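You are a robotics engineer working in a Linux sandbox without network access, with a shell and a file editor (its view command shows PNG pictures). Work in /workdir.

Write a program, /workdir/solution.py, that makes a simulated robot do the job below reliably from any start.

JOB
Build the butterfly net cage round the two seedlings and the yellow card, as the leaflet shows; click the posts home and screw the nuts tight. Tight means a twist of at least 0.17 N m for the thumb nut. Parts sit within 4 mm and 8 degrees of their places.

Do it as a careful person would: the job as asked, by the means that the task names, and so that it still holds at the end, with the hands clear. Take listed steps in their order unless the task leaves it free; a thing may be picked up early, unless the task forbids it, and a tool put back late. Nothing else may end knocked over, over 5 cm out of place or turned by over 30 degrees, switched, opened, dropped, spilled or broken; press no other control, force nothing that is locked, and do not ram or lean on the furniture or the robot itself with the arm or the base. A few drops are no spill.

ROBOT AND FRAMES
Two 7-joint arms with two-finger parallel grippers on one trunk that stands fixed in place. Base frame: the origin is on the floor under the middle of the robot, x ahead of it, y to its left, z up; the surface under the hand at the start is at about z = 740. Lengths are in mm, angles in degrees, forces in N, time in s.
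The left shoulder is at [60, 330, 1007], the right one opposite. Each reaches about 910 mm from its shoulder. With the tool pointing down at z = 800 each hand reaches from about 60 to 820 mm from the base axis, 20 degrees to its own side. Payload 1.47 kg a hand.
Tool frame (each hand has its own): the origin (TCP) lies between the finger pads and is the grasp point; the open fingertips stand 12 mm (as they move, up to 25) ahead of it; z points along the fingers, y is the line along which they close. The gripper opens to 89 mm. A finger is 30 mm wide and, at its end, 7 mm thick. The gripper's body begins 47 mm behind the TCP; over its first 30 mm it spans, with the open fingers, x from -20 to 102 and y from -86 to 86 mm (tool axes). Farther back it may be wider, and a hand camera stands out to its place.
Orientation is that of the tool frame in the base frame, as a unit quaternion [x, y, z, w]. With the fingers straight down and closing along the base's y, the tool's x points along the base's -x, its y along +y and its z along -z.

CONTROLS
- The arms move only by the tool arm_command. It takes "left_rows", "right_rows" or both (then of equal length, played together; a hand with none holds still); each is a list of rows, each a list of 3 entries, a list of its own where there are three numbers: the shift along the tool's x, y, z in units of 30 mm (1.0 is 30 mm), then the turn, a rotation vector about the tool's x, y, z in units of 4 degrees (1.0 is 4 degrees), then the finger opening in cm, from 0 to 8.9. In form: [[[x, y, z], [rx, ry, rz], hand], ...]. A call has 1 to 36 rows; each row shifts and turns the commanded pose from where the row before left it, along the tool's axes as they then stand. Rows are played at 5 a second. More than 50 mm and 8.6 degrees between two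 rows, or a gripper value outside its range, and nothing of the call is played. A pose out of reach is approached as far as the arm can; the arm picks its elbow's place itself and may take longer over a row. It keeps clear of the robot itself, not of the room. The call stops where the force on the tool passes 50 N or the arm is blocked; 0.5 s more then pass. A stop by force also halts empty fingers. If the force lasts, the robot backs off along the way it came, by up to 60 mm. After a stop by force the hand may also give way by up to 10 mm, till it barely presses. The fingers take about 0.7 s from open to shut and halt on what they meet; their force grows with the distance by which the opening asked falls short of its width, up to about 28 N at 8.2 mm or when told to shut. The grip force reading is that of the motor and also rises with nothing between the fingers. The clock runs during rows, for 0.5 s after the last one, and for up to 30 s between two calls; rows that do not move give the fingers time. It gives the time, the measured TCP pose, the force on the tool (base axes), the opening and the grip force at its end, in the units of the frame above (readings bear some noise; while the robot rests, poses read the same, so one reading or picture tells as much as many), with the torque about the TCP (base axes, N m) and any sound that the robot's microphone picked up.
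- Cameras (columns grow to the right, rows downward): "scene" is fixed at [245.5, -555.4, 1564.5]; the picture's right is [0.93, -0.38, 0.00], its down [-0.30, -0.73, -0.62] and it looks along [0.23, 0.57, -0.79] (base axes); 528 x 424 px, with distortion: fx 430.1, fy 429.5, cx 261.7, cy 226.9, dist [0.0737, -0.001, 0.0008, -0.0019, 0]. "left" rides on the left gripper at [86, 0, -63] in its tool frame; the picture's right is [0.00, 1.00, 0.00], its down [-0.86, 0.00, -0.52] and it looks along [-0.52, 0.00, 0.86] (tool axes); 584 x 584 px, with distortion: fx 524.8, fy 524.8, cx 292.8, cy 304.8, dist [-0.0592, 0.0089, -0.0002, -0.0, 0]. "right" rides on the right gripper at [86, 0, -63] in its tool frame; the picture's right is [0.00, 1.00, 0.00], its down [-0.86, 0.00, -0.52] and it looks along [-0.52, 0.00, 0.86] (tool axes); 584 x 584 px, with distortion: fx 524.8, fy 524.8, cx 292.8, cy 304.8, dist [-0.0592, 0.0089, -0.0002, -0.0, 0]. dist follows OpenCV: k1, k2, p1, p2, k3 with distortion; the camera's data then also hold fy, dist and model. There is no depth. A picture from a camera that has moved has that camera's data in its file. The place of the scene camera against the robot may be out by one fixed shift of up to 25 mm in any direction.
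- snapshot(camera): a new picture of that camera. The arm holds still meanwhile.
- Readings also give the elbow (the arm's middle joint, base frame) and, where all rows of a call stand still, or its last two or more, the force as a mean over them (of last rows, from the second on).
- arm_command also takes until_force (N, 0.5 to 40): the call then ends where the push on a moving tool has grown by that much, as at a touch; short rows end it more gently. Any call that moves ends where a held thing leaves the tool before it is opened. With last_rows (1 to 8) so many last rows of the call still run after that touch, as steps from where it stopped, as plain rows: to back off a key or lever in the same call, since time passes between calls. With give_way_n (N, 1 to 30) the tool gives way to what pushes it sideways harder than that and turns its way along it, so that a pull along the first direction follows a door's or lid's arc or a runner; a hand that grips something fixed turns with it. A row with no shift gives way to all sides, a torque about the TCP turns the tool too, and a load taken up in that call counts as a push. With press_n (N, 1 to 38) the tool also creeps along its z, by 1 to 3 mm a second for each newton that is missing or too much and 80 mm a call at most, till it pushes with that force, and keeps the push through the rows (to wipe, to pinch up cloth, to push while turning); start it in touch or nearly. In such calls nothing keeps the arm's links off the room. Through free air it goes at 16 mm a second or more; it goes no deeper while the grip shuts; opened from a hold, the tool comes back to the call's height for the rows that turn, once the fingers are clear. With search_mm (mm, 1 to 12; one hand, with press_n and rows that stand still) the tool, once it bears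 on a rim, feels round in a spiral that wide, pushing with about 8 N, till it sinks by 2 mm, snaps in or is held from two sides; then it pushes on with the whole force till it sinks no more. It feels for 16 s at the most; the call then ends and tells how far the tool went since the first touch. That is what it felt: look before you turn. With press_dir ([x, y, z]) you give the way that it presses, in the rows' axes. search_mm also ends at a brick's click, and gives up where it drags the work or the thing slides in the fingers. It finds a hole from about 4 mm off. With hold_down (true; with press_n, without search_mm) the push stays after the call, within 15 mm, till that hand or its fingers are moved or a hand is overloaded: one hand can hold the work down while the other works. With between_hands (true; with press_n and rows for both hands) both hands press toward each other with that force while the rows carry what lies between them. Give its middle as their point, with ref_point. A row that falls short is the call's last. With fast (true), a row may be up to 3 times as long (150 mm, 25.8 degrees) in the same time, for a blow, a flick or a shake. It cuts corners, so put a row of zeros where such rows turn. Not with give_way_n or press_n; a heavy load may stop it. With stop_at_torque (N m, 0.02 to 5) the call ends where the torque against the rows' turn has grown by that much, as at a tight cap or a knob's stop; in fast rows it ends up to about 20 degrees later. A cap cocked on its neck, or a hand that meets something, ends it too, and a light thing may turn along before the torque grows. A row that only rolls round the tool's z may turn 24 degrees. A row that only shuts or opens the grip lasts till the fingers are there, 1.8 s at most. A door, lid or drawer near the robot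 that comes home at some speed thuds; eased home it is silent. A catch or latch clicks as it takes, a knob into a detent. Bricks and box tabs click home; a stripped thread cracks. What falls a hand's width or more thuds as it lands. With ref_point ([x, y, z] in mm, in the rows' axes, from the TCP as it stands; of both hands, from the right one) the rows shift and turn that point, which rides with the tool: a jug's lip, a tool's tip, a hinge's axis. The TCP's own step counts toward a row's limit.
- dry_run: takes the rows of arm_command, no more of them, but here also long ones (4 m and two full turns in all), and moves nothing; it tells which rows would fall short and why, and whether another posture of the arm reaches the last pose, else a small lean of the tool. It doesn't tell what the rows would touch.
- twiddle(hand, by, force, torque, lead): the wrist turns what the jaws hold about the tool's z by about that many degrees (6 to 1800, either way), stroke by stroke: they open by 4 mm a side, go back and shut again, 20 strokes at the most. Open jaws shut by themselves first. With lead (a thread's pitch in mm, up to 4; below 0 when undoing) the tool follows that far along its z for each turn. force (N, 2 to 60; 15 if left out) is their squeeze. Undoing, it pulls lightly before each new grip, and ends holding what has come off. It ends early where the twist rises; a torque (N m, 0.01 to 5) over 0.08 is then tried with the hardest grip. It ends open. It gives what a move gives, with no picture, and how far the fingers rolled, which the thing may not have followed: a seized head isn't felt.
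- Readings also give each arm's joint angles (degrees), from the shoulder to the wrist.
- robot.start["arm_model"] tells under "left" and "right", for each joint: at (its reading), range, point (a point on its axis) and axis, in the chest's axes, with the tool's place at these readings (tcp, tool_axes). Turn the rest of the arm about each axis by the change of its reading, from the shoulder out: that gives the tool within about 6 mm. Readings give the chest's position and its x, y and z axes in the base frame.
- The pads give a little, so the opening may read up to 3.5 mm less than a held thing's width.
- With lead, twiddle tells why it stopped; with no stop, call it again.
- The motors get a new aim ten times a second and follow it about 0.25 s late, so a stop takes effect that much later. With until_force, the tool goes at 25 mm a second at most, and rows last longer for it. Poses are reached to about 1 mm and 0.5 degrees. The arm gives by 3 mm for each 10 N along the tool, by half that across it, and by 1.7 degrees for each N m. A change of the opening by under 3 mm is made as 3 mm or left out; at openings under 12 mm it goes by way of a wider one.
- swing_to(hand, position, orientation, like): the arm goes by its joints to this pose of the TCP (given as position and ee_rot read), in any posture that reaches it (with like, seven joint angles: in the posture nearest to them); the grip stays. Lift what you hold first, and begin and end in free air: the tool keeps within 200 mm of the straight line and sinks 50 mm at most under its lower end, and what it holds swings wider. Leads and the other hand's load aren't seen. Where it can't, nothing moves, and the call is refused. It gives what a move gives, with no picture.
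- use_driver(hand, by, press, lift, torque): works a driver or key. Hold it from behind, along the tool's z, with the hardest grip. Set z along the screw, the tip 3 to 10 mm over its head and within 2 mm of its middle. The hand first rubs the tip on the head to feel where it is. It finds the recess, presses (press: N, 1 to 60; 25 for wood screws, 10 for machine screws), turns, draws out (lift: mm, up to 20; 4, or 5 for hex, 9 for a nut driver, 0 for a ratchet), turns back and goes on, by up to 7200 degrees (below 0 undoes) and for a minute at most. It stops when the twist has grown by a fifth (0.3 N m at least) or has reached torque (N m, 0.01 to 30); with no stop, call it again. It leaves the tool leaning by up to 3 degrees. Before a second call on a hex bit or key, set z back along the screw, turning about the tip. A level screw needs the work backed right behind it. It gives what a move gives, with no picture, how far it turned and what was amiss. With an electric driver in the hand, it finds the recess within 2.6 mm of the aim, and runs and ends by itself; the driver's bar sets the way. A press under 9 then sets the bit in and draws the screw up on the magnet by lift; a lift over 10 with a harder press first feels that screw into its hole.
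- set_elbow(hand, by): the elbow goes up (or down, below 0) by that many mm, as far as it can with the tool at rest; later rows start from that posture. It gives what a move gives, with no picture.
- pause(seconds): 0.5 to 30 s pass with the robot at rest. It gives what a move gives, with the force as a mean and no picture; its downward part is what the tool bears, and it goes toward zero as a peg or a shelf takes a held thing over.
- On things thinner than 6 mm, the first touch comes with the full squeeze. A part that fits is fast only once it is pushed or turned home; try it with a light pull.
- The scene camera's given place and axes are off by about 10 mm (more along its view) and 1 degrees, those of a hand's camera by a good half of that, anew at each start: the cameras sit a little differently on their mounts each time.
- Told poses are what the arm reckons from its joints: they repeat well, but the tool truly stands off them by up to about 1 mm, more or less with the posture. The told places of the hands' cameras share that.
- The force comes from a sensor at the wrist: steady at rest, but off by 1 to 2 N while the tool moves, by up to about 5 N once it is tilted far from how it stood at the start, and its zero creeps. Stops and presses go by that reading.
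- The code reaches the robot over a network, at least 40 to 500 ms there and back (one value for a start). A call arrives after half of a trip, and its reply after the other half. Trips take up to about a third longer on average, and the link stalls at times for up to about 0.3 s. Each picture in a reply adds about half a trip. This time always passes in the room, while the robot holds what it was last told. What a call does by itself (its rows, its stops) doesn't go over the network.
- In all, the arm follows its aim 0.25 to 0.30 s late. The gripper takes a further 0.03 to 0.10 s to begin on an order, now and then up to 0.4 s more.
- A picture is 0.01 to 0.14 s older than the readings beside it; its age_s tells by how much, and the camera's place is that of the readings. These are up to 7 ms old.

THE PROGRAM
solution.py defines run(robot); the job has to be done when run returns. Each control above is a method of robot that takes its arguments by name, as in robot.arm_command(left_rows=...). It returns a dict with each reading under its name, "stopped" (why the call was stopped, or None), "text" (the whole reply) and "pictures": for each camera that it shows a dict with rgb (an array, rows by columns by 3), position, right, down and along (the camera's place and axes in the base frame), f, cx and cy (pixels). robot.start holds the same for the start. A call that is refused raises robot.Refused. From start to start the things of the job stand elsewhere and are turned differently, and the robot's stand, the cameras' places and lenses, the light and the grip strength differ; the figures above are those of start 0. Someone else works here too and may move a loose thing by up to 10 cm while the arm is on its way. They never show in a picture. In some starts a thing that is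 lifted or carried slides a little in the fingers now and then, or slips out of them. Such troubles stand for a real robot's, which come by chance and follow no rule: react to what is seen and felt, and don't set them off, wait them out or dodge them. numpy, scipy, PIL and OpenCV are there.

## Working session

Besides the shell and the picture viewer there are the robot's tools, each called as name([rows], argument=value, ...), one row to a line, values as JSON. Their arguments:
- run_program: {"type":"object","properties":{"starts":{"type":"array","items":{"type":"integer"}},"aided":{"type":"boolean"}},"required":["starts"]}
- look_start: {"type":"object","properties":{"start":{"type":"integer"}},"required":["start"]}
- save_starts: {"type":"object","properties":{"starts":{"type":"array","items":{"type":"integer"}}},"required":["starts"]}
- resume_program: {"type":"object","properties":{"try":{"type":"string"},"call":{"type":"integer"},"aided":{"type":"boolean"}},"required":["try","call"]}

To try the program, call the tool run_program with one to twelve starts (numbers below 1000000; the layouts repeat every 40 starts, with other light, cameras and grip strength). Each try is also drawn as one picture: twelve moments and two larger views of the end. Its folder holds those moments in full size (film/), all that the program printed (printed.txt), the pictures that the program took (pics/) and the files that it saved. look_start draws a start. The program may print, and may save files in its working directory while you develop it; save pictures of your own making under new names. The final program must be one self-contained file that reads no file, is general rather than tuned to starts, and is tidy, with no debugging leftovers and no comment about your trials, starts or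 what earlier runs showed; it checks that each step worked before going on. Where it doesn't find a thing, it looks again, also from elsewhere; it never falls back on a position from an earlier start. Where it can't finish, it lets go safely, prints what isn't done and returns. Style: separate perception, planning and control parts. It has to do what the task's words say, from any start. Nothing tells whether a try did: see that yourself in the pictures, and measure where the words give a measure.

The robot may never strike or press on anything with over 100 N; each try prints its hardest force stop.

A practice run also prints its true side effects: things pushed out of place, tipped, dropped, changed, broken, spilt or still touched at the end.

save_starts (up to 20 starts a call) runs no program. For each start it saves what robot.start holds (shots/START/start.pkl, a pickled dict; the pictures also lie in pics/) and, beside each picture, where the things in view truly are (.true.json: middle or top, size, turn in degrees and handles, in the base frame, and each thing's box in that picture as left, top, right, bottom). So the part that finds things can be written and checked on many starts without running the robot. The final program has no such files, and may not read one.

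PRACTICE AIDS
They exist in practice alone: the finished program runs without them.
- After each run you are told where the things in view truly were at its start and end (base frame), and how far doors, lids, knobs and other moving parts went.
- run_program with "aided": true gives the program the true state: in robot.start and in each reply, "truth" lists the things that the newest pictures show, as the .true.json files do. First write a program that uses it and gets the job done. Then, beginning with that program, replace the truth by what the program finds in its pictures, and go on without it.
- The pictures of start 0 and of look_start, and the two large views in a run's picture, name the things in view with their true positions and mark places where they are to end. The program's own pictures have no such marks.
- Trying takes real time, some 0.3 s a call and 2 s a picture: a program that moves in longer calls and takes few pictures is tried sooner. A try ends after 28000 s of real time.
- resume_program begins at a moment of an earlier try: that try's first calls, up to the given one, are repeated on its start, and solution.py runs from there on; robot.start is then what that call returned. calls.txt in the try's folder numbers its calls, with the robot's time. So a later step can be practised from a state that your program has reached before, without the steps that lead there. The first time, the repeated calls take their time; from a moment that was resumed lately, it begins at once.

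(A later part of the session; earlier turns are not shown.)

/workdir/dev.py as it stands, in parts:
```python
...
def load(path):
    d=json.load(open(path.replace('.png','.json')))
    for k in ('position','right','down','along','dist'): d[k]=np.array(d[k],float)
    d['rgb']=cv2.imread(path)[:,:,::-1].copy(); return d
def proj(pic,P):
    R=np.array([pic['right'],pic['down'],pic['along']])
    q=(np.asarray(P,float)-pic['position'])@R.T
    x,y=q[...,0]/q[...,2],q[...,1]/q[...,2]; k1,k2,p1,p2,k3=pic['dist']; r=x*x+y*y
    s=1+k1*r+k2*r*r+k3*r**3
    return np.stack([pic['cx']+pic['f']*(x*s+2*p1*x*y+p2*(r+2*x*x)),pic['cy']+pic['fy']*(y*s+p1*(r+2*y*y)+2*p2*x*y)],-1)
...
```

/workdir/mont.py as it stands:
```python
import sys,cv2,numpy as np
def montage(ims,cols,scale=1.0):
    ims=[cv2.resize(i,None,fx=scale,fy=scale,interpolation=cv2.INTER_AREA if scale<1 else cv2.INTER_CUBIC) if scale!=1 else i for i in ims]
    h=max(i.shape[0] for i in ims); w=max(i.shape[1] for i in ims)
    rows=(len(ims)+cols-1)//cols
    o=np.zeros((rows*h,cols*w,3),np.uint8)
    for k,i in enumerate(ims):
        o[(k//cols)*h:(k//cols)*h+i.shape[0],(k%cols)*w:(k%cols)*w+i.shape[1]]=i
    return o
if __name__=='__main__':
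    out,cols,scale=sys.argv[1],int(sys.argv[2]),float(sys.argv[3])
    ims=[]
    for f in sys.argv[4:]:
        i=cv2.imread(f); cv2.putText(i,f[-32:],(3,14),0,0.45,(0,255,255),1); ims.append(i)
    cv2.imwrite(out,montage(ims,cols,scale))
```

View /workdir/v/m.png

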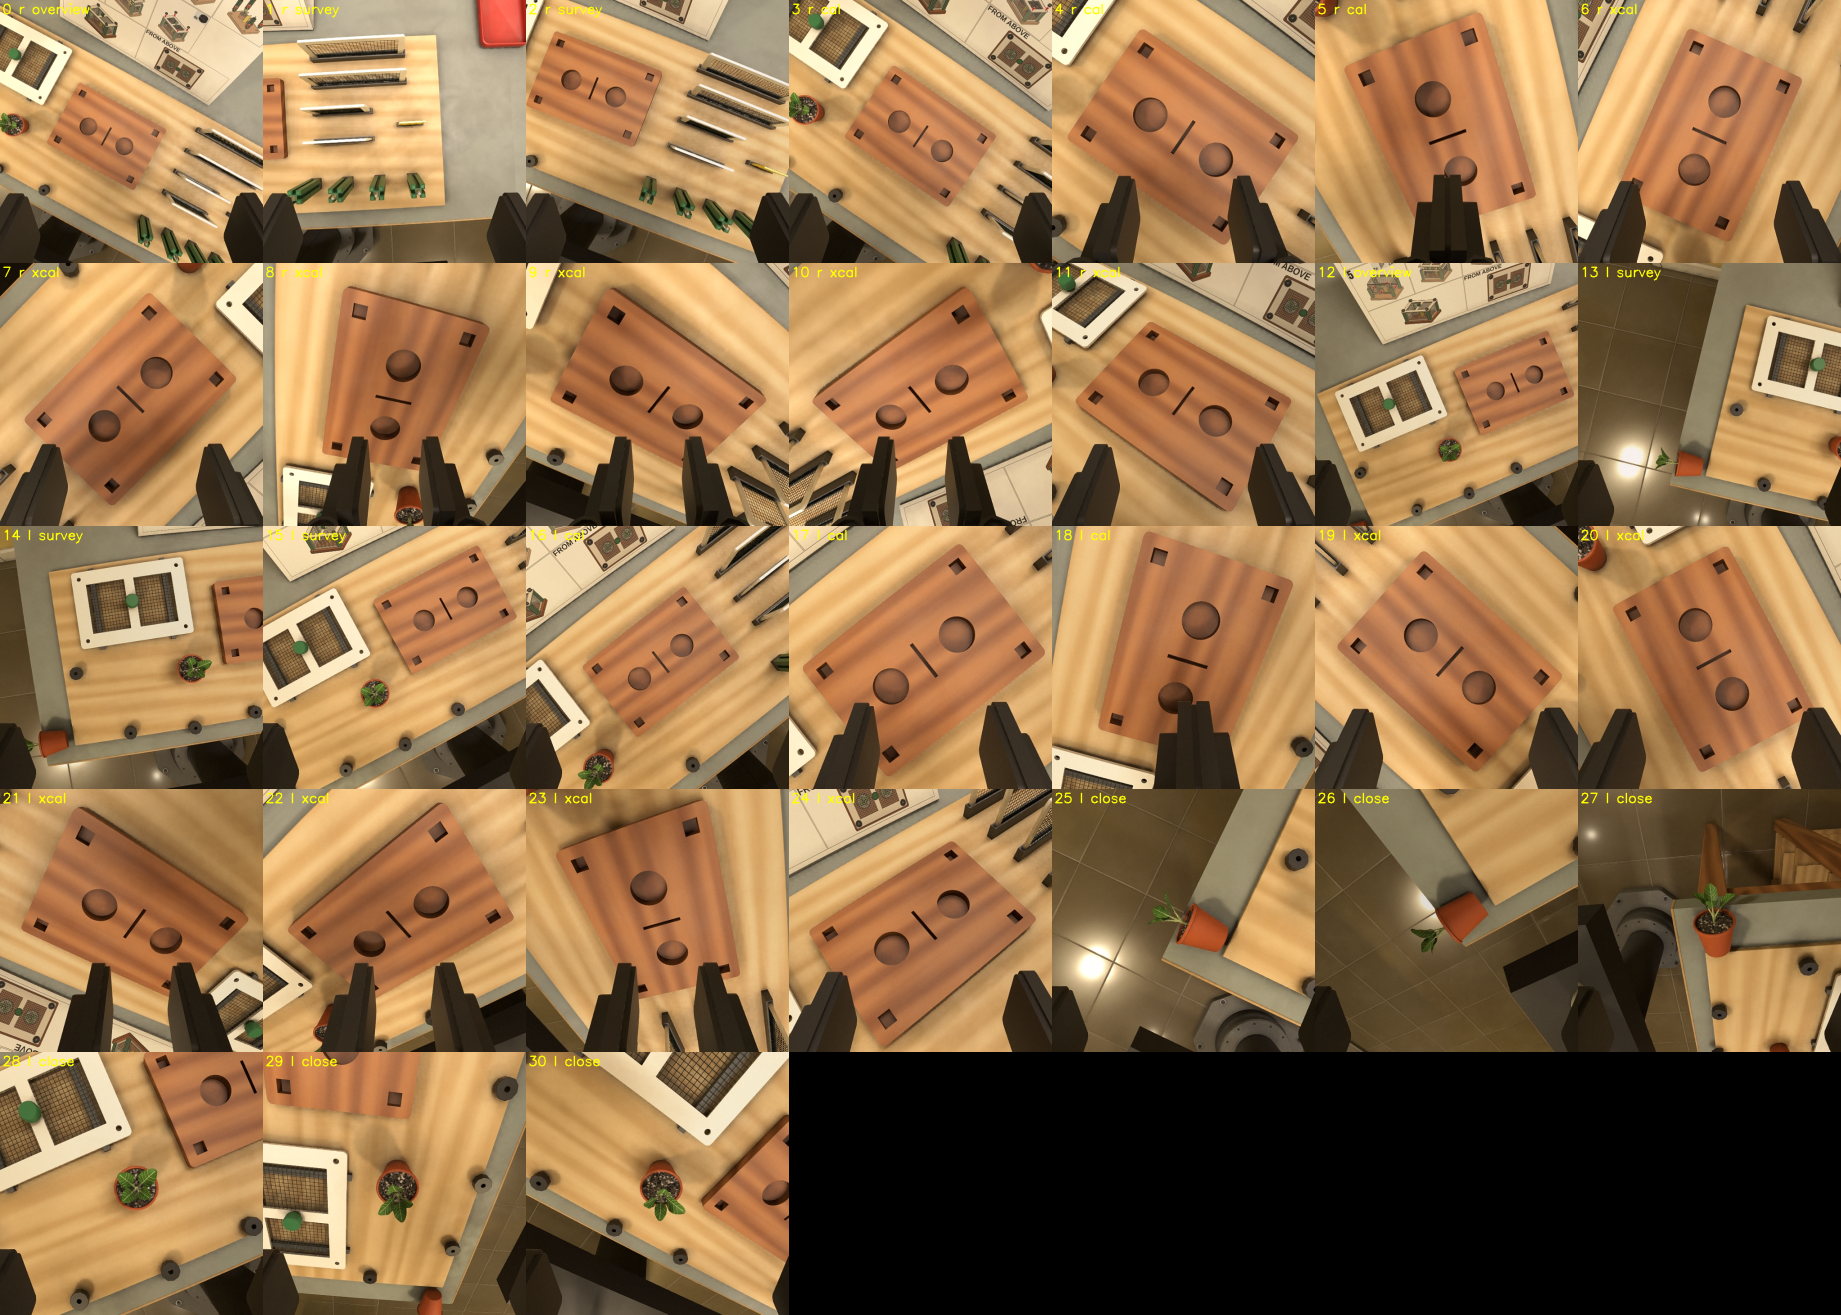

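run_program(starts=[50,67,78,49,52,53,66,70,76,48], aided=true)

```text
start 50: the program ran to its end; ended at 69 s after 42 calls; force stops 0; side effects: none; picture: runs/018_start50/film.png
truly, at the start (base frame, mm): yellow pest card middle [639.0, -335.0, 789.0], turned -90.0 degrees; cauliflower seedling middle [596.0, 201.0, 794.0], turned 76.0 degrees; cauliflower seedling middle [596.0, 504.0, 764.0], turned -41.0 degrees; long net panel middle [779.0, -240.0, 799.0], turned -90.0 degrees; long net panel middle [724.0, -240.0, 799.0], turned -90.0 degrees; short net panel middle [669.0, -205.0, 799.0], turned -90.0 degrees; short net panel middle [614.0, -205.0, 799.0], turned -90.0 degrees; net roof middle [729.0, 305.0, 771.0], turned -90.0 degrees; corner post middle [529.0, -140.0, 814.0], turned -90.0 degrees; corner post middle [529.0, -205.0, 814.0], turned -90.0 degrees; corner post middle [529.0, -270.0, 814.0], turned -90.0 degrees; corner post middle [529.0, -335.0, 814.0], turned -90.0 degrees; thumb nut middle [529.0, 312.0, 757.0], turned 118.0 degrees; thumb nut middle [776.0, 165.0, 757.0], turned -21.0 degrees; thumb nut middle [603.0, 355.0, 757.0], turned -174.0 degrees; thumb nut middle [471.0, 65.0, 757.0], turned 34.0 degrees
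truly, at the end (base frame, mm): yellow pest card middle [639.0, -335.0, 789.0], turned -90.0 degrees; cauliflower seedling middle [596.0, 201.0, 794.0], turned 76.0 degrees; cauliflower seedling middle [596.0, 504.0, 764.0], turned -41.0 degrees; long net panel middle [779.0, -240.0, 799.0], turned -90.0 degrees; long net panel middle [724.0, -240.0, 799.0], turned -90.0 degrees; short net panel middle [669.0, -205.0, 799.0], turned -90.0 degrees; short net panel middle [614.0, -205.0, 799.0], turned -90.0 degrees; net roof middle [729.0, 305.0, 771.0], turned -90.0 degrees; corner post middle [529.0, -140.0, 814.0], turned -90.0 degrees; corner post middle [529.0, -205.0, 814.0], turned -90.0 degrees; corner post middle [529.0, -270.0, 814.0], turned -90.0 degrees; corner post middle [529.0, -335.0, 814.0], turned -90.0 degrees; thumb nut middle [529.0, 312.0, 757.0], turned 118.0 degrees; thumb nut middle [776.0, 165.0, 757.0], turned -21.0 degrees; thumb nut middle [603.0, 355.0, 757.0], turned -174.0 degrees; thumb nut middle [471.0, 65.0, 757.0], turned 34.0 degrees
19 68.7

start 67: the program ran to its end; ended at 72 s after 42 calls; force stops 0; side effects: none; picture: runs/018_start67/film.png
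truly, at the start (base frame, mm): yellow pest card middle [539.0, -285.0, 789.0], turned -90.0 degrees; cauliflower seedling middle [514.0, 247.0, 794.0], turned 89.0 degrees; cauliflower seedling middle [442.0, 555.0, 763.0], turned 32.0 degrees; long net panel middle [679.0, -190.0, 799.0], turned -90.0 degrees; long net panel middle [624.0, -190.0, 799.0], turned -90.0 degrees; short net panel middle [569.0, -155.0, 799.0], turned -90.0 degrees; short net panel middle [514.0, -155.0, 799.0], turned -90.0 degrees; net roof middle [629.0, 355.0, 771.0], turned -90.0 degrees; corner post middle [429.0, -90.0, 814.0], turned -90.0 degrees; corner post middle [429.0, -155.0, 814.0], turned -90.0 degrees; corner post middle [429.0, -220.0, 814.0], turned -90.0 degrees; corner post middle [429.0, -285.0, 814.0], turned -90.0 degrees; thumb nut middle [385.0, 229.0, 757.0], turned -2.0 degrees; thumb nut middle [388.0, 178.0, 757.0], turned 174.0 degrees; thumb nut middle [405.0, 430.0, 757.0], turned -150.0 degrees; thumb nut middle [406.0, 525.0, 752.0], turned 150.0 degrees
truly, at the end (base frame, mm): cauliflower seedling middle [514.0, 247.0, 794.0], turned 89.0 degrees; cauliflower seedling middle [442.0, 555.0, 763.0], turned 32.0 degrees; long net panel middle [679.0, -190.0, 799.0], turned -90.0 degrees; long net panel middle [624.0, -190.0, 799.0], turned -90.0 degrees; short net panel middle [569.0, -155.0, 799.0], turned -90.0 degrees; short net panel middle [514.0, -155.0, 799.0], turned -90.0 degrees; net roof middle [629.0, 355.0, 771.0], turned -90.0 degrees; corner post middle [429.0, -90.0, 814.0], turned -90.0 degrees; corner post middle [429.0, -155.0, 814.0], turned -90.0 degrees; corner post middle [429.0, -220.0, 814.0], turned -90.0 degrees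; corner post middle [429.0, -285.0, 814.0], turned -90.0 degrees; thumb nut middle [385.0, 229.0, 757.0], turned -2.0 degrees; thumb nut middle [388.0, 178.0, 757.0], turned 174.0 degrees; thumb nut middle [405.0, 430.0, 757.0], turned -150.0 degrees; thumb nut middle [406.0, 525.0, 752.0], turned 150.0 degrees
19 71.8

start 78: the program ran to its end; ended at 136 s after 66 calls; force stops 0; side effects: none; picture: runs/018_start78/film.png
truly, at the start (base frame, mm): yellow pest card middle [489.0, -385.0, 789.0], turned -90.0 degrees; cauliflower seedling middle [439.0, 170.0, 794.0], turned -90.0 degrees; cauliflower seedling middle [349.0, 467.0, 764.0], turned -177.0 degrees; long net panel middle [629.0, -290.0, 799.0], turned -90.0 degrees; long net panel middle [574.0, -290.0, 799.0], turned -90.0 degrees; short net panel middle [519.0, -255.0, 799.0], turned -90.0 degrees; short net panel middle [464.0, -255.0, 799.0], turned -90.0 degrees; net roof middle [579.0, 255.0, 771.0], turned -90.0 degrees; corner post middle [379.0, -190.0, 814.0], turned -90.0 degrees; corner post middle [379.0, -255.0, 814.0], turned -90.0 degrees; corner post middle [379.0, -320.0, 814.0], turned -90.0 degrees; corner post middle [379.0, -385.0, 814.0], turned -90.0 degrees; thumb nut middle [345.0, -32.0, 757.0], turned 89.0 degrees; thumb nut middle [384.0, 349.0, 757.0], turned -75.0 degrees; thumb nut middle [418.0, 260.0, 757.0], turned 50.0 degrees; thumb nut middle [337.0, 82.0, 757.0], turned -17.0 degrees
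truly, at the end (base frame, mm): cauliflower seedling middle [439.0, 170.0, 794.0], turned -90.0 degrees; cauliflower seedling middle [349.0, 467.0, 764.0], turned -177.0 degrees; long net panel middle [629.0, -290.0, 799.0], turned -90.0 degrees; long net panel middle [574.0, -290.0, 799.0], turned -90.0 degrees; short net panel middle [519.0, -255.0, 799.0], turned -90.0 degrees; short net panel middle [464.0, -255.0, 799.0], turned -90.0 degrees; net roof middle [579.0, 255.0, 771.0], turned -90.0 degrees; corner post middle [379.0, -190.0, 814.0], turned -90.0 degrees; corner post middle [379.0, -255.0, 814.0], turned -90.0 degrees; corner post middle [379.0, -320.0, 814.0], turned -90.0 degrees; corner post middle [379.0, -385.0, 814.0], turned -90.0 degrees; thumb nut middle [345.0, -32.0, 757.0], turned 89.0 degrees; thumb nut middle [384.0, 349.0, 757.0], turned -75.0 degrees; thumb nut middle [418.0, 260.0, 757.0], turned 50.0 degrees; thumb nut middle [337.0, 82.0, 757.0], turned -17.0 degrees
31 136.4

start 49: the program ran to its end; ended at 63 s after 42 calls; force stops 0; side effects: none; picture: runs/018_start49/film.png
truly, at the start (base frame, mm): yellow pest card middle [539.0, -335.0, 789.0], turned -90.0 degrees; cauliflower seedling middle [445.0, 63.0, 794.0], turned 90.0 degrees; cauliflower seedling middle [459.0, 263.0, 794.0], turned 46.0 degrees; long net panel middle [679.0, -240.0, 799.0], turned -90.0 degrees; long net panel middle [624.0, -240.0, 799.0], turned -90.0 degrees; short net panel middle [569.0, -205.0, 799.0], turned -90.0 degrees; short net panel middle [514.0, -205.0, 799.0], turned -90.0 degrees; net roof middle [629.0, 305.0, 771.0], turned -90.0 degrees; corner post middle [429.0, -140.0, 814.0], turned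 -90.0 degrees; corner post middle [429.0, -205.0, 814.0], turned -90.0 degrees; corner post middle [429.0, -270.0, 814.0], turned -90.0 degrees; corner post middle [429.0, -335.0, 814.0], turned -90.0 degrees; thumb nut middle [688.0, 89.0, 757.0], turned -135.0 degrees; thumb nut middle [412.0, 331.0, 757.0], turned 28.0 degrees; thumb nut middle [345.0, 57.0, 752.0], turned -95.0 degrees; thumb nut middle [436.0, 446.0, 757.0], turned -23.0 degrees
truly, at the end (base frame, mm): cauliflower seedling middle [445.0, 63.0, 794.0], turned 90.0 degrees; cauliflower seedling middle [459.0, 263.0, 794.0], turned 46.0 degrees; net roof middle [629.0, 305.0, 771.0], turned -90.0 degrees; corner post middle [429.0, -140.0, 814.0], turned -90.0 degrees; corner post middle [429.0, -205.0, 814.0], turned -90.0 degrees; corner post middle [429.0, -270.0, 814.0], turned -90.0 degrees; corner post middle [429.0, -335.0, 814.0], turned -90.0 degrees; thumb nut middle [412.0, 331.0, 757.0], turned 28.0 degrees; thumb nut middle [345.0, 57.0, 752.0], turned -95.0 degrees; thumb nut middle [436.0, 446.0, 757.0], turned -23.0 degrees
19 63.2

start 52: the program ran to its end; ended at 62 s after 42 calls; force stops 0; side effects: none; picture: runs/018_start52/film.png
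truly, at the start (base frame, mm): yellow pest card middle [589.0, -285.0, 789.0], turned -90.0 degrees; cauliflower seedling middle [539.0, 270.0, 794.0], turned -90.0 degrees; cauliflower seedling middle [441.0, 81.0, 794.0], turned -98.0 degrees; long net panel middle [729.0, -190.0, 799.0], turned -90.0 degrees; long net panel middle [674.0, -190.0, 799.0], turned -90.0 degrees; short net panel middle [619.0, -155.0, 799.0], turned -90.0 degrees; short net panel middle [564.0, -155.0, 799.0], turned -90.0 degrees; net roof middle [679.0, 355.0, 771.0], turned -90.0 degrees; corner post middle [479.0, -90.0, 814.0], turned -90.0 degrees; corner post middle [479.0, -155.0, 814.0], turned -90.0 degrees; corner post middle [479.0, -220.0, 814.0], turned -90.0 degrees; corner post middle [479.0, -285.0, 814.0], turned -90.0 degrees; thumb nut middle [404.0, 209.0, 752.0], turned -94.0 degrees; thumb nut middle [402.0, 395.0, 752.0], turned -90.0 degrees; thumb nut middle [503.0, 348.0, 757.0], turned -114.0 degrees; thumb nut middle [575.0, 427.0, 757.0], turned -125.0 degrees
truly, at the end (base frame, mm): cauliflower seedling middle [539.0, 270.0, 794.0], turned -90.0 degrees; cauliflower seedling middle [441.0, 81.0, 794.0], turned -98.0 degrees; long net panel middle [674.0, -190.0, 799.0], turned -90.0 degrees; short net panel middle [619.0, -155.0, 799.0], turned -90.0 degrees; short net panel middle [564.0, -155.0, 799.0], turned -90.0 degrees; net roof middle [679.0, 355.0, 771.0], turned -90.0 degrees; corner post middle [479.0, -90.0, 814.0], turned -90.0 degrees; corner post middle [479.0, -155.0, 814.0], turned -90.0 degrees; corner post middle [479.0, -220.0, 814.0], turned -90.0 degrees; corner post middle [479.0, -285.0, 814.0], turned -90.0 degrees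; thumb nut middle [404.0, 209.0, 752.0], turned -94.0 degrees; thumb nut middle [402.0, 395.0, 752.0], turned -90.0 degrees; thumb nut middle [503.0, 348.0, 757.0], turned -114.0 degrees; thumb nut middle [575.0, 427.0, 757.0], turned -125.0 degrees
19 62.3

start 53: the program ran to its end; ended at 84 s after 48 calls; force stops 0; side effects: none; picture: runs/018_start53/film.png
truly, at the start (base frame, mm): yellow pest card middle [539.0, -435.0, 789.0], turned -90.0 degrees; cauliflower seedling middle [480.0, 109.0, 794.0], turned -80.0 degrees; cauliflower seedling middle [407.0, 228.0, 794.0], turned -126.0 degrees; long net panel middle [679.0, -340.0, 799.0], turned -90.0 degrees; long net panel middle [624.0, -340.0, 799.0], turned -90.0 degrees; short net panel middle [569.0, -305.0, 799.0], turned -90.0 degrees; short net panel middle [514.0, -305.0, 799.0], turned -90.0 degrees; net roof middle [629.0, 205.0, 771.0], turned -90.0 degrees; corner post middle [429.0, -240.0, 814.0], turned -90.0 degrees; corner post middle [429.0, -305.0, 814.0], turned -90.0 degrees; corner post middle [429.0, -370.0, 814.0], turned -90.0 degrees; corner post middle [429.0, -435.0, 814.0], turned -90.0 degrees; thumb nut middle [359.0, -44.0, 750.0], turned -9.0 degrees; thumb nut middle [411.0, 333.0, 757.0], turned -83.0 degrees; thumb nut middle [481.0, 374.0, 750.0], turned 0.0 degrees; thumb nut middle [360.0, 66.0, 751.0], turned -42.0 degrees
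truly, at the end (base frame, mm): yellow pest card middle [539.0, -435.0, 789.0], turned -90.0 degrees; cauliflower seedling middle [480.0, 109.0, 794.0], turned -80.0 degrees; cauliflower seedling middle [407.0, 228.0, 794.0], turned -126.0 degrees; long net panel middle [679.0, -340.0, 799.0], turned -90.0 degrees; long net panel middle [624.0, -340.0, 799.0], turned -90.0 degrees; short net panel middle [569.0, -305.0, 799.0], turned -90.0 degrees; short net panel middle [514.0, -305.0, 799.0], turned -90.0 degrees; net roof middle [629.0, 205.0, 771.0], turned -90.0 degrees; corner post middle [429.0, -240.0, 814.0], turned -90.0 degrees; corner post middle [429.0, -305.0, 814.0], turned -90.0 degrees; corner post middle [429.0, -370.0, 814.0], turned -90.0 degrees; corner post middle [429.0, -435.0, 814.0], turned -90.0 degrees; thumb nut middle [359.0, -44.0, 750.0], turned -9.0 degrees; thumb nut middle [411.0, 333.0, 757.0], turned -83.0 degrees; thumb nut middle [481.0, 374.0, 750.0], turned 0.0 degrees; thumb nut middle [360.0, 66.0, 751.0], turned -42.0 degrees
22 84.4

start 66: the program ran to its end; ended at 148 s after 66 calls; force stops 0; side effects: none; picture: runs/018_start66/film.png
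truly, at the start (base frame, mm): yellow pest card middle [439.0, -335.0, 789.0], turned -90.0 degrees; cauliflower seedling middle [389.0, 220.0, 794.0], turned -90.0 degrees; cauliflower seedling middle [389.0, 310.0, 794.0], turned -50.0 degrees; long net panel middle [579.0, -240.0, 799.0], turned -90.0 degrees; long net panel middle [524.0, -240.0, 799.0], turned -90.0 degrees; short net panel middle [469.0, -205.0, 799.0], turned -90.0 degrees; short net panel middle [414.0, -205.0, 799.0], turned -90.0 degrees; net roof middle [529.0, 305.0, 771.0], turned -90.0 degrees; corner post middle [329.0, -140.0, 814.0], turned -90.0 degrees; corner post middle [329.0, -205.0, 814.0], turned -90.0 degrees; corner post middle [329.0, -270.0, 814.0], turned -90.0 degrees; corner post middle [329.0, -335.0, 814.0], turned -90.0 degrees; thumb nut middle [329.0, 486.0, 752.0], turned -175.0 degrees; thumb nut middle [307.0, -7.0, 757.0], turned 41.0 degrees; thumb nut middle [299.0, 147.0, 757.0], turned -99.0 degrees; thumb nut middle [276.0, 381.0, 757.0], turned 93.0 degrees
truly, at the end (base frame, mm): yellow pest card middle [439.0, -335.0, 789.0], turned -90.0 degrees; cauliflower seedling middle [389.0, 220.0, 794.0], turned -90.0 degrees; cauliflower seedling middle [389.0, 310.0, 794.0], turned -50.0 degrees; long net panel middle [579.0, -240.0, 799.0], turned -90.0 degrees; long net panel middle [524.0, -240.0, 799.0], turned -90.0 degrees; short net panel middle [469.0, -205.0, 799.0], turned -90.0 degrees; short net panel middle [414.0, -205.0, 799.0], turned -90.0 degrees; net roof middle [529.0, 305.0, 771.0], turned -90.0 degrees; corner post middle [329.0, -140.0, 814.0], turned -90.0 degrees; corner post middle [329.0, -205.0, 814.0], turned -90.0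 degrees; corner post middle [329.0, -270.0, 814.0], turned -90.0 degrees; corner post middle [329.0, -335.0, 814.0], turned -90.0 degrees; thumb nut middle [329.0, 486.0, 752.0], turned -175.0 degrees; thumb nut middle [307.0, -7.0, 757.0], turned 41.0 degrees; thumb nut middle [299.0, 147.0, 757.0], turned -99.0 degrees; thumb nut middle [276.0, 381.0, 757.0], turned 93.0 degrees
31 148.3

start 70: the program ran to its end; ended at 135 s after 66 calls; force stops 0; side effects: none; picture: runs/018_start70/film.png
truly, at the start (base frame, mm): yellow pest card middle [439.0, -335.0, 789.0], turned -90.0 degrees; cauliflower seedling middle [346.0, 217.0, 794.0], turned 159.0 degrees; cauliflower seedling middle [343.0, 355.0, 794.0], turned -174.0 degrees; long net panel middle [579.0, -240.0, 799.0], turned -90.0 degrees; long net panel middle [524.0, -240.0, 799.0], turned -90.0 degrees; short net panel middle [469.0, -205.0, 799.0], turned -90.0 degrees; short net panel middle [414.0, -205.0, 799.0], turned -90.0 degrees; net roof middle [529.0, 305.0, 771.0], turned -90.0 degrees; corner post middle [329.0, -140.0, 814.0], turned -90.0 degrees; corner post middle [329.0, -205.0, 814.0], turned -90.0 degrees; corner post middle [329.0, -270.0, 814.0], turned -90.0 degrees; corner post middle [329.0, -335.0, 814.0], turned -90.0 degrees; thumb nut middle [274.0, 114.0, 757.0], turned 78.0 degrees; thumb nut middle [260.0, 338.0, 751.0], turned -103.0 degrees; thumb nut middle [322.0, 458.0, 757.0], turned -47.0 degrees; thumb nut middle [280.0, 248.0, 757.0], turned 4.0 degrees
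truly, at the end (base frame, mm): yellow pest card middle [439.0, -335.0, 789.0], turned -90.0 degrees; cauliflower seedling middle [346.0, 217.0, 794.0], turned 159.0 degrees; cauliflower seedling middle [343.0, 355.0, 794.0], turned -174.0 degrees; long net panel middle [579.0, -240.0, 799.0], turned -90.0 degrees; long net panel middle [524.0, -240.0, 799.0], turned -90.0 degrees; short net panel middle [469.0, -205.0, 799.0], turned -90.0 degrees; short net panel middle [414.0, -205.0, 799.0], turned -90.0 degrees; net roof middle [529.0, 305.0, 771.0], turned -90.0 degrees; corner post middle [329.0, -140.0, 814.0], turned -90.0 degrees; corner post middle [329.0, -205.0, 814.0], turned -90.0 degrees; corner post middle [329.0, -270.0, 814.0], turned -90.0 degrees; corner post middle [329.0, -335.0, 814.0], turned -90.0 degrees; thumb nut middle [274.0, 114.0, 757.0], turned 78.0 degrees; thumb nut middle [260.0, 338.0, 751.0], turned -103.0 degrees; thumb nut middle [322.0, 458.0, 757.0], turned -47.0 degrees; thumb nut middle [280.0, 248.0, 757.0], turned 4.0 degrees
STOP left [218.9186118  336.35674447 942.70773401] 7]
right_elbow: [-69.0, -359.1, 1273.9]
left joints allow a turn about the tool's z of: [350.0, 0.0]
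chest position: [0.1, -0.0, 1007.1]
chest axes: [[1.0, 0.0, 0.0], [0.0, 1.0, 0.0], [0.0, 0.0, 1.0]]
31 135.0

start 76: the program ran to its end; ended at 69 s after 42 calls; force stops 0; side effects: none; picture: runs/018_start76/film.png
truly, at the start (base frame, mm): yellow pest card middle [639.0, -435.0, 789.0], turned -90.0 degrees; cauliflower seedling middle [605.0, 97.0, 794.0], turned 72.0 degrees; cauliflower seedling middle [473.0, 42.0, 794.0], turned 118.0 degrees; long net panel middle [779.0, -340.0, 799.0], turned -90.0 degrees; long net panel middle [724.0, -340.0, 799.0], turned -90.0 degrees; short net panel middle [669.0, -305.0, 799.0], turned -90.0 degrees; short net panel middle [614.0, -305.0, 799.0], turned -90.0 degrees; net roof middle [729.0, 205.0, 771.0], turned -90.0 degrees; corner post middle [529.0, -240.0, 814.0], turned -90.0 degrees; corner post middle [529.0, -305.0, 814.0], turned -90.0 degrees; corner post middle [529.0, -370.0, 814.0], turned -90.0 degrees; corner post middle [529.0, -435.0, 814.0], turned -90.0 degrees; thumb nut middle [784.0, 7.0, 757.0], turned 53.0 degrees; thumb nut middle [601.0, 317.0, 757.0], turned 80.0 degrees; thumb nut middle [453.0, 303.0, 752.0], turned 106.0 degrees; thumb nut middle [502.0, 171.0, 757.0], turned 81.0 degrees
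truly, at the end (base frame, mm): yellow pest card middle [639.0, -435.0, 789.0], turned -90.0 degrees; cauliflower seedling middle [605.0, 97.0, 794.0], turned 72.0 degrees; cauliflower seedling middle [473.0, 42.0, 794.0], turned 118.0 degrees; long net panel middle [779.0, -340.0, 799.0], turned -90.0 degrees; long net panel middle [724.0, -340.0, 799.0], turned -90.0 degrees; short net panel middle [669.0, -305.0, 799.0], turned -90.0 degrees; short net panel middle [614.0, -305.0, 799.0], turned -90.0 degrees; net roof middle [729.0, 205.0, 771.0], turned -90.0 degrees; corner post middle [529.0, -240.0, 814.0], turned -90.0 degrees; corner post middle [529.0, -305.0, 814.0], turned -90.0 degrees; corner post middle [529.0, -370.0, 814.0], turned -90.0 degrees; corner post middle [529.0, -435.0, 814.0], turned -90.0 degrees; thumb nut middle [784.0, 7.0, 757.0], turned 53.0 degrees; thumb nut middle [502.0, 171.0, 757.0], turned 81.0 degrees
19 69.2

start 48: the program ran to its end; ended at 127 s after 66 calls; force stops 0; side effects: none; picture: runs/018_start48/film.png
truly, at the start (base frame, mm): yellow pest card middle [439.0, -285.0, 789.0], turned -90.0 degrees; cauliflower seedling middle [389.0, 270.0, 794.0], turned -90.0 degrees; cauliflower seedling middle [327.0, 480.0, 794.0], turned -5.0 degrees; long net panel middle [579.0, -190.0, 799.0], turned -90.0 degrees; long net panel middle [524.0, -190.0, 799.0], turned -90.0 degrees; short net panel middle [469.0, -155.0, 799.0], turned -90.0 degrees; short net panel middle [414.0, -155.0, 799.0], turned -90.0 degrees; net roof middle [529.0, 355.0, 771.0], turned -90.0 degrees; corner post middle [329.0, -90.0, 814.0], turned -90.0 degrees; corner post middle [329.0, -155.0, 814.0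], turned -90.0 degrees; corner post middle [329.0, -220.0, 814.0], turned -90.0 degrees; corner post middle [329.0, -285.0, 814.0], turned -90.0 degrees; thumb nut middle [346.0, -23.0, 757.0], turned -101.0 degrees; thumb nut middle [387.0, 411.0, 757.0], turned 118.0 degrees; thumb nut middle [360.0, 326.0, 757.0], turned -171.0 degrees; thumb nut middle [250.0, 206.0, 747.0], turned 59.0 degrees
truly, at the end (base frame, mm): yellow pest card middle [439.0, -285.0, 789.0], turned -90.0 degrees; cauliflower seedling middle [389.0, 270.0, 794.0], turned -90.0 degrees; cauliflower seedling middle [327.0, 480.0, 794.0], turned -5.0 degrees; short net panel middle [414.0, -155.0, 799.0], turned -90.0 degrees; net roof middle [529.0, 355.0, 771.0], turned -90.0 degrees; corner post middle [329.0, -155.0, 814.0], turned -90.0 degrees; corner post middle [329.0, -220.0, 814.0], turned -90.0 degrees; corner post middle [329.0, -285.0, 814.0], turned -90.0 degrees; thumb nut middle [387.0, 411.0, 757.0], turned 118.0 degrees; thumb nut middle [360.0, 326.0, 757.0], turned -171.0 degrees; thumb nut middle [250.0, 206.0, 747.0], turned 59.0 degrees
31 126.5
```

```bash
cd /workdir; cat > dd.py <<'EOF'
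import pickle,glob,cv2,numpy as np
from mont import montage
RUNS=sorted(glob.glob('runs/01[78]_*'))
def data(r): return pickle.load(open(r+'/data.pkl','rb'))
def save(ims,cols,scale=1,name='v/m.png'): cv2.imwrite(name,montage([np.ascontiguousarray(i[:,:,::-1]) if i.ndim==3 else cv2.cvtColor(i,8) for i in ims],cols,scale))
def gam(im,g=1.8): return (255*(im/255.)**(1/g)).astype(np.uint8)
EOF
python3 - <<'EOF'
from dd import *
ims=[]
for r in RUNS:
    d=data(r); v=[x for x in d['views'] if x['tag']=='survey']
    ims+= [v[1]['pic']['rgb'],v[3]['pic']['rgb']]
save(ims,8,0.4)
d=data('runs/017_start69')['views']
save([gam(d[i]['pic']['rgb'][350:584,100:490]) for i in (5,8,4,18)],2,2.2,'v/m2.png')
EOF
```

```text
(no output)
```

View /workdir/v/m.png

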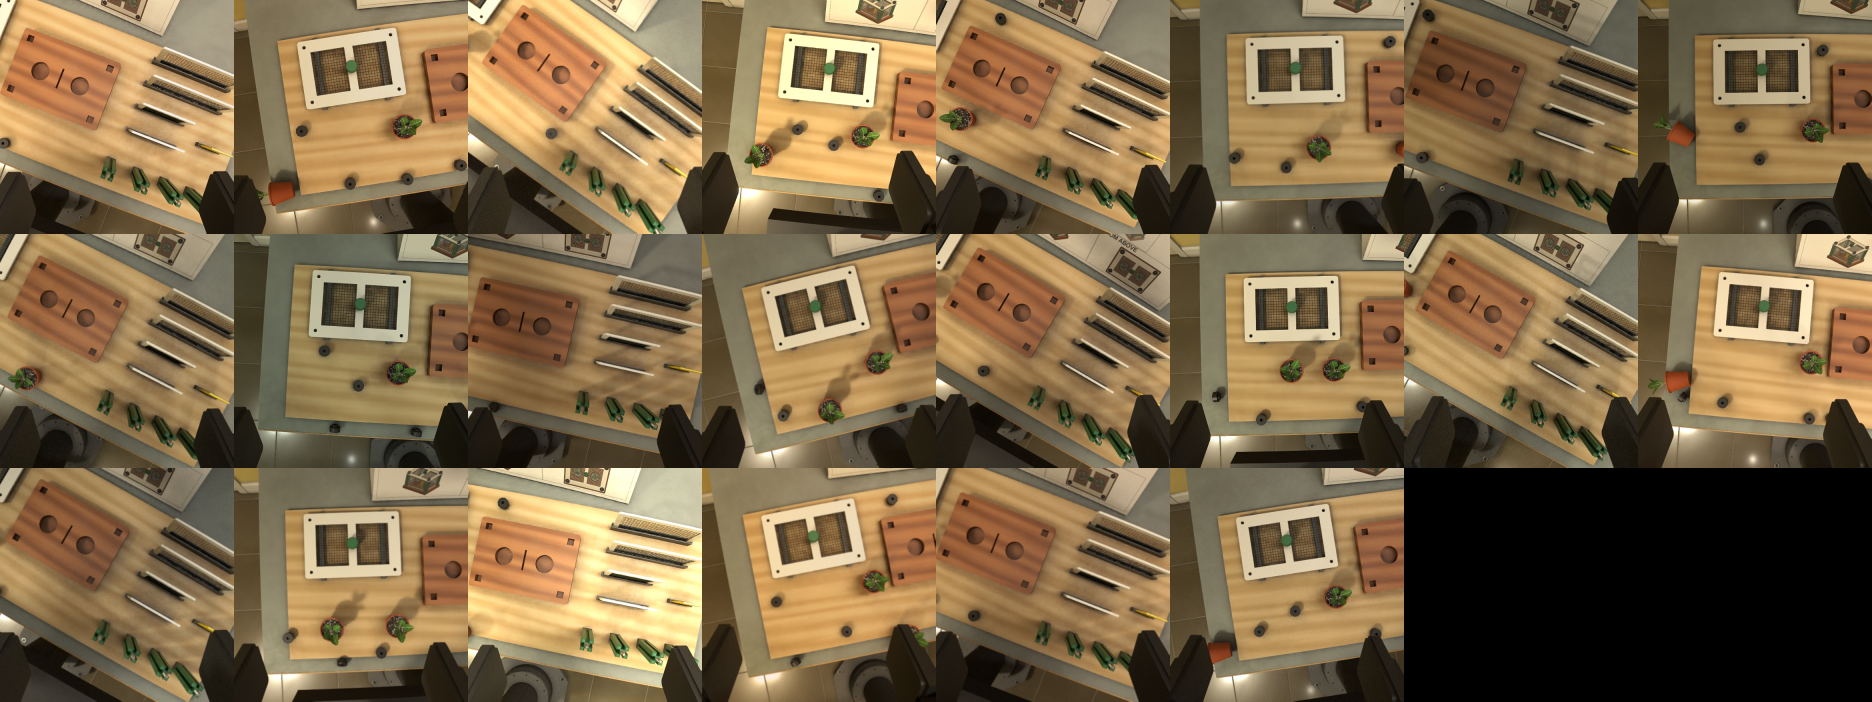

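View /workdir/v/m2.png

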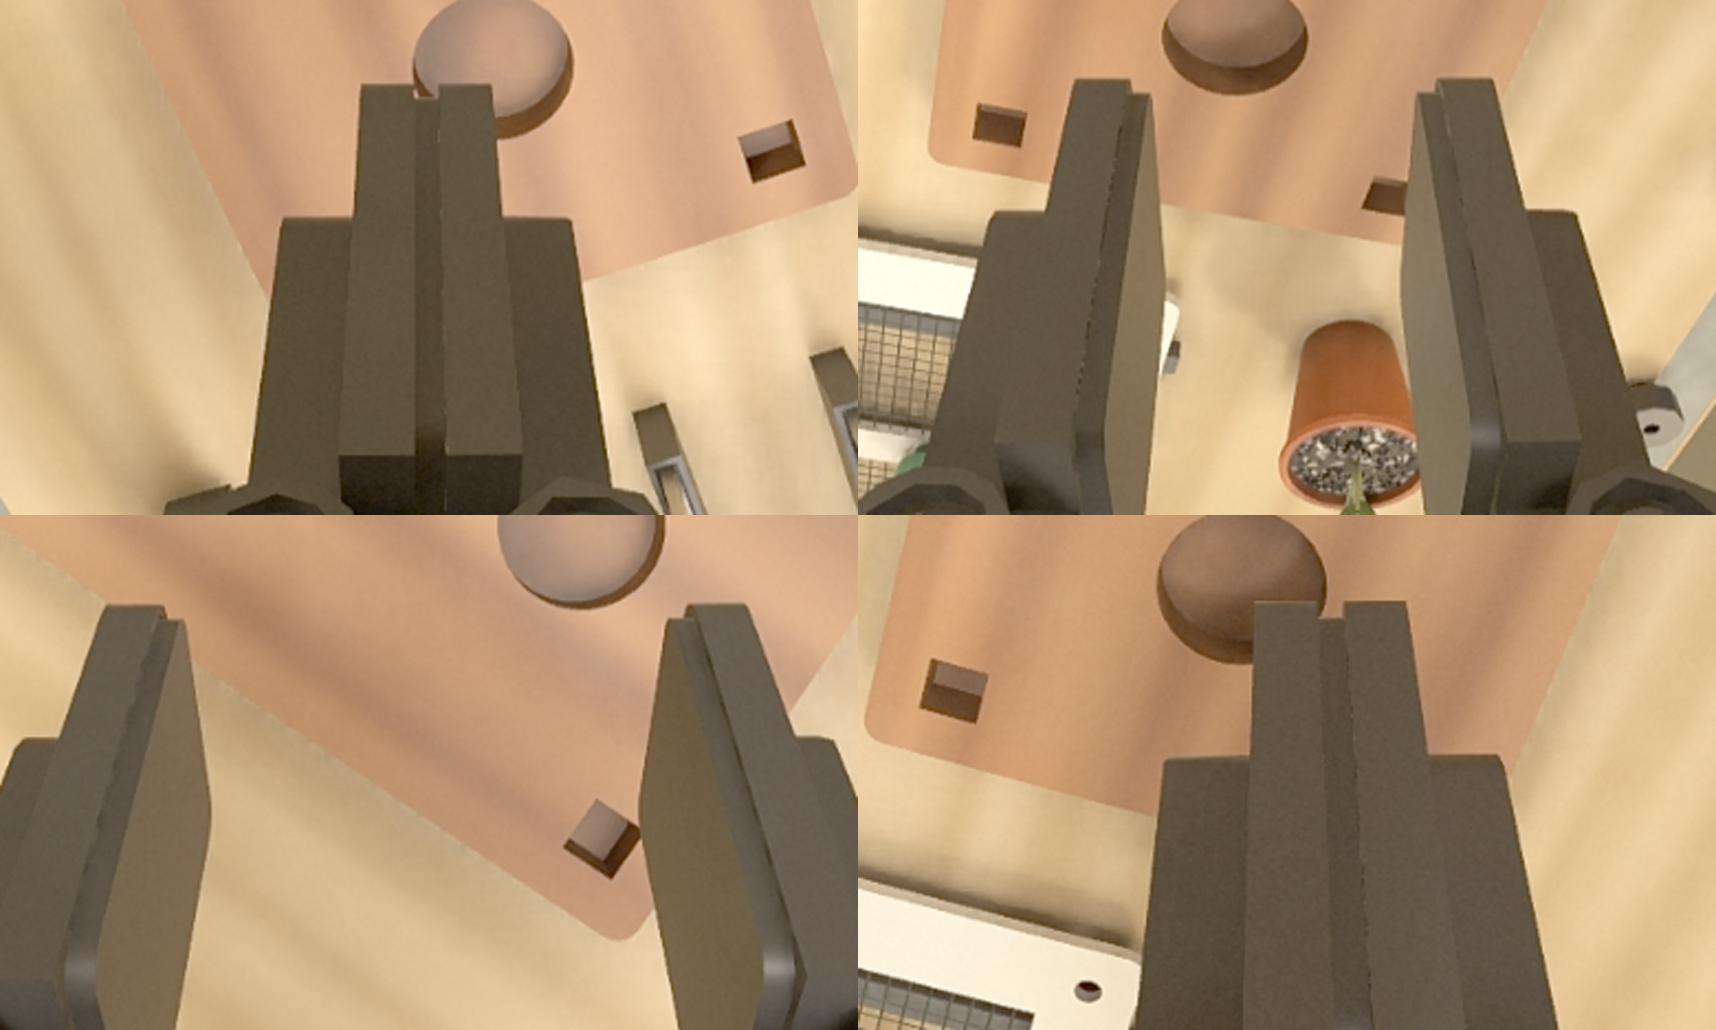

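```bash
cd /workdir; python3 - <<'EOF'
from dd import *
from dev import proj
def col(v,P,r=3):
    u=proj(v['pic'],P); x,y=int(u[0]),int(u[1])
    if not(5<x<578 and 5<y<578): return None
    return np.median(v['pic']['rgb'][y-r:y+r+1,x-r:x+r+1].reshape(-1,3),0).astype(int)
f=lambda c:'-' if c is None else '%3d,%3d,%3d'%tuple(c)
for r in RUNS:
    d=data(r); c=d['base']; s=r[-2:]
    for h in ('right','left'):
        V=[x for x in d['views'] if x['hand']==h and x['tag'] in('survey','cal')]
        print(s,h[0],'board',' '.join(f(col(v,c+[-105,(-130 if h=='right' else 120),-18],8)) for v in V[1:3]),'| base',' '.join(f(col(v,c+[0,(-90 if h=='right' else 90),0],8)) for v in V[1:5]), '| roof' ,f(col(V[1],c+[65-60,275,-6])) if h=='left' else '', 'knob', f(col(V[1],c+[65,275,15])) if h=='left' else '')
ims=[]
for r in ('runs/018_start76','runs/018_start53'):
    d=data(r)['views']; ims+=[d[1]['pic']['rgb'],d[2]['pic']['rgb'],d[4]['pic']['rgb']]
save(ims,3,1)
EOF
```

```text
69 r board 208,161,103 210,163,105 | base 177,117, 80 178,120, 84  53, 43, 32 179,118, 82 | roof  knob 
69 l board 215,170,111 239,190,124 | base 184,120, 76 201,131, 83 184,117, 73  57, 47, 35 | roof 232,215,180 knob  82,116, 70
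48 r board 201,160,102 195,157,101 | base 221,144, 93 195,127, 83 171,111, 74  50, 42, 29 | roof  knob 
48 l board 246,190,114 225,174,105 | base 206,133, 80 187,120, 73 186,118, 69  40, 34, 23 | roof 255,255,205 knob  89,133, 77
49 r board 182,141, 87 185,144, 91 | base 154, 99, 66 151, 99, 68  45, 38, 28  34, 25, 14 | roof  knob 
49 l board 183,147, 92 201,163,105 | base 156,104, 68 168,112, 73 155,101, 64 158,103, 65 | roof 209,195,161 knob  66,100, 62
50 r board 125, 98, 60 136,106, 66 | base 100, 67, 45 106, 73, 52 104, 72, 51 100, 67, 46 | roof  knob 
50 l board 165,130, 79 174,138, 84 | base 140, 90, 56 147, 95, 59 138, 88, 52 154, 98, 58 | roof 194,177,141 knob  56, 87, 51
52 r board 171,137, 87 164,132, 84 | base 142, 94, 65 135, 92, 66  47, 39, 29 125, 83, 58 | roof  knob 
52 l board 165,141, 93 175,153,101 | base 139, 98, 65 146,103, 69 142, 98, 65 127, 88, 56 | roof 189,187,160 knob  59, 95, 62
53 r board 145,113, 71 147,114, 72 | base 118, 77, 52 116, 76, 54 128, 84, 60 114, 74, 50 | roof  knob 
53 l board 182,145, 93 197,157,101 | base 147, 93, 61 153, 97, 64 165,105, 68  66, 45, 32 | roof 229,210,172 knob  66,103, 61
66 r board 148,114, 72 154,120, 76 | base 135, 88, 59 133, 87, 60  40, 33, 23  30, 23, 12 | roof  knob 
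66 l board 190,155,100 184,150, 96 | base 144, 94, 62 142, 92, 60 141, 91, 58  40, 35, 27 | roof 227,212,174 knob  67,107, 65
67 r board 195,160,104 195,160,105 | base 152,101, 67 149, 99, 68  43, 36, 24  33, 27, 16 | roof  knob 
67 l board 233,184,119 230,181,118 | base 169,108, 71 171,109, 71 179,113, 70 181,114, 71 | roof 247,225,184 knob  77,112, 68
70 r board 143,114, 75 172,140, 93 | base 116, 77, 54 132, 90, 66  40, 34, 25  35, 29, 17 | roof  knob 
70 l board 203,162,105 212,170,111 | base 143, 90, 59 153, 97, 63 167,107, 68  58, 40, 29 | roof 228,211,173 knob  65, 88, 57
76 r board 255,219,143 254,222,145 | base 244,172,114 251,180,123 232,166,115 220,155,106 | roof  knob 
76 l board 210,158, 95 213,161, 97 | base 183,117, 71 188,120, 73 180,112, 65  54, 43, 30 | roof 243,221,180 knob  91,123, 72
78 r board 153,117, 74 173,134, 86 | base 131, 84, 57 142, 93, 65  59, 42, 30 137, 89, 62 | roof  knob 
78 l board 193,156,103 188,152,100 | base 141, 91, 63 139, 90, 61 142, 92, 60  41, 35, 28 | roof 222,206,174 knob  66,102, 63
```

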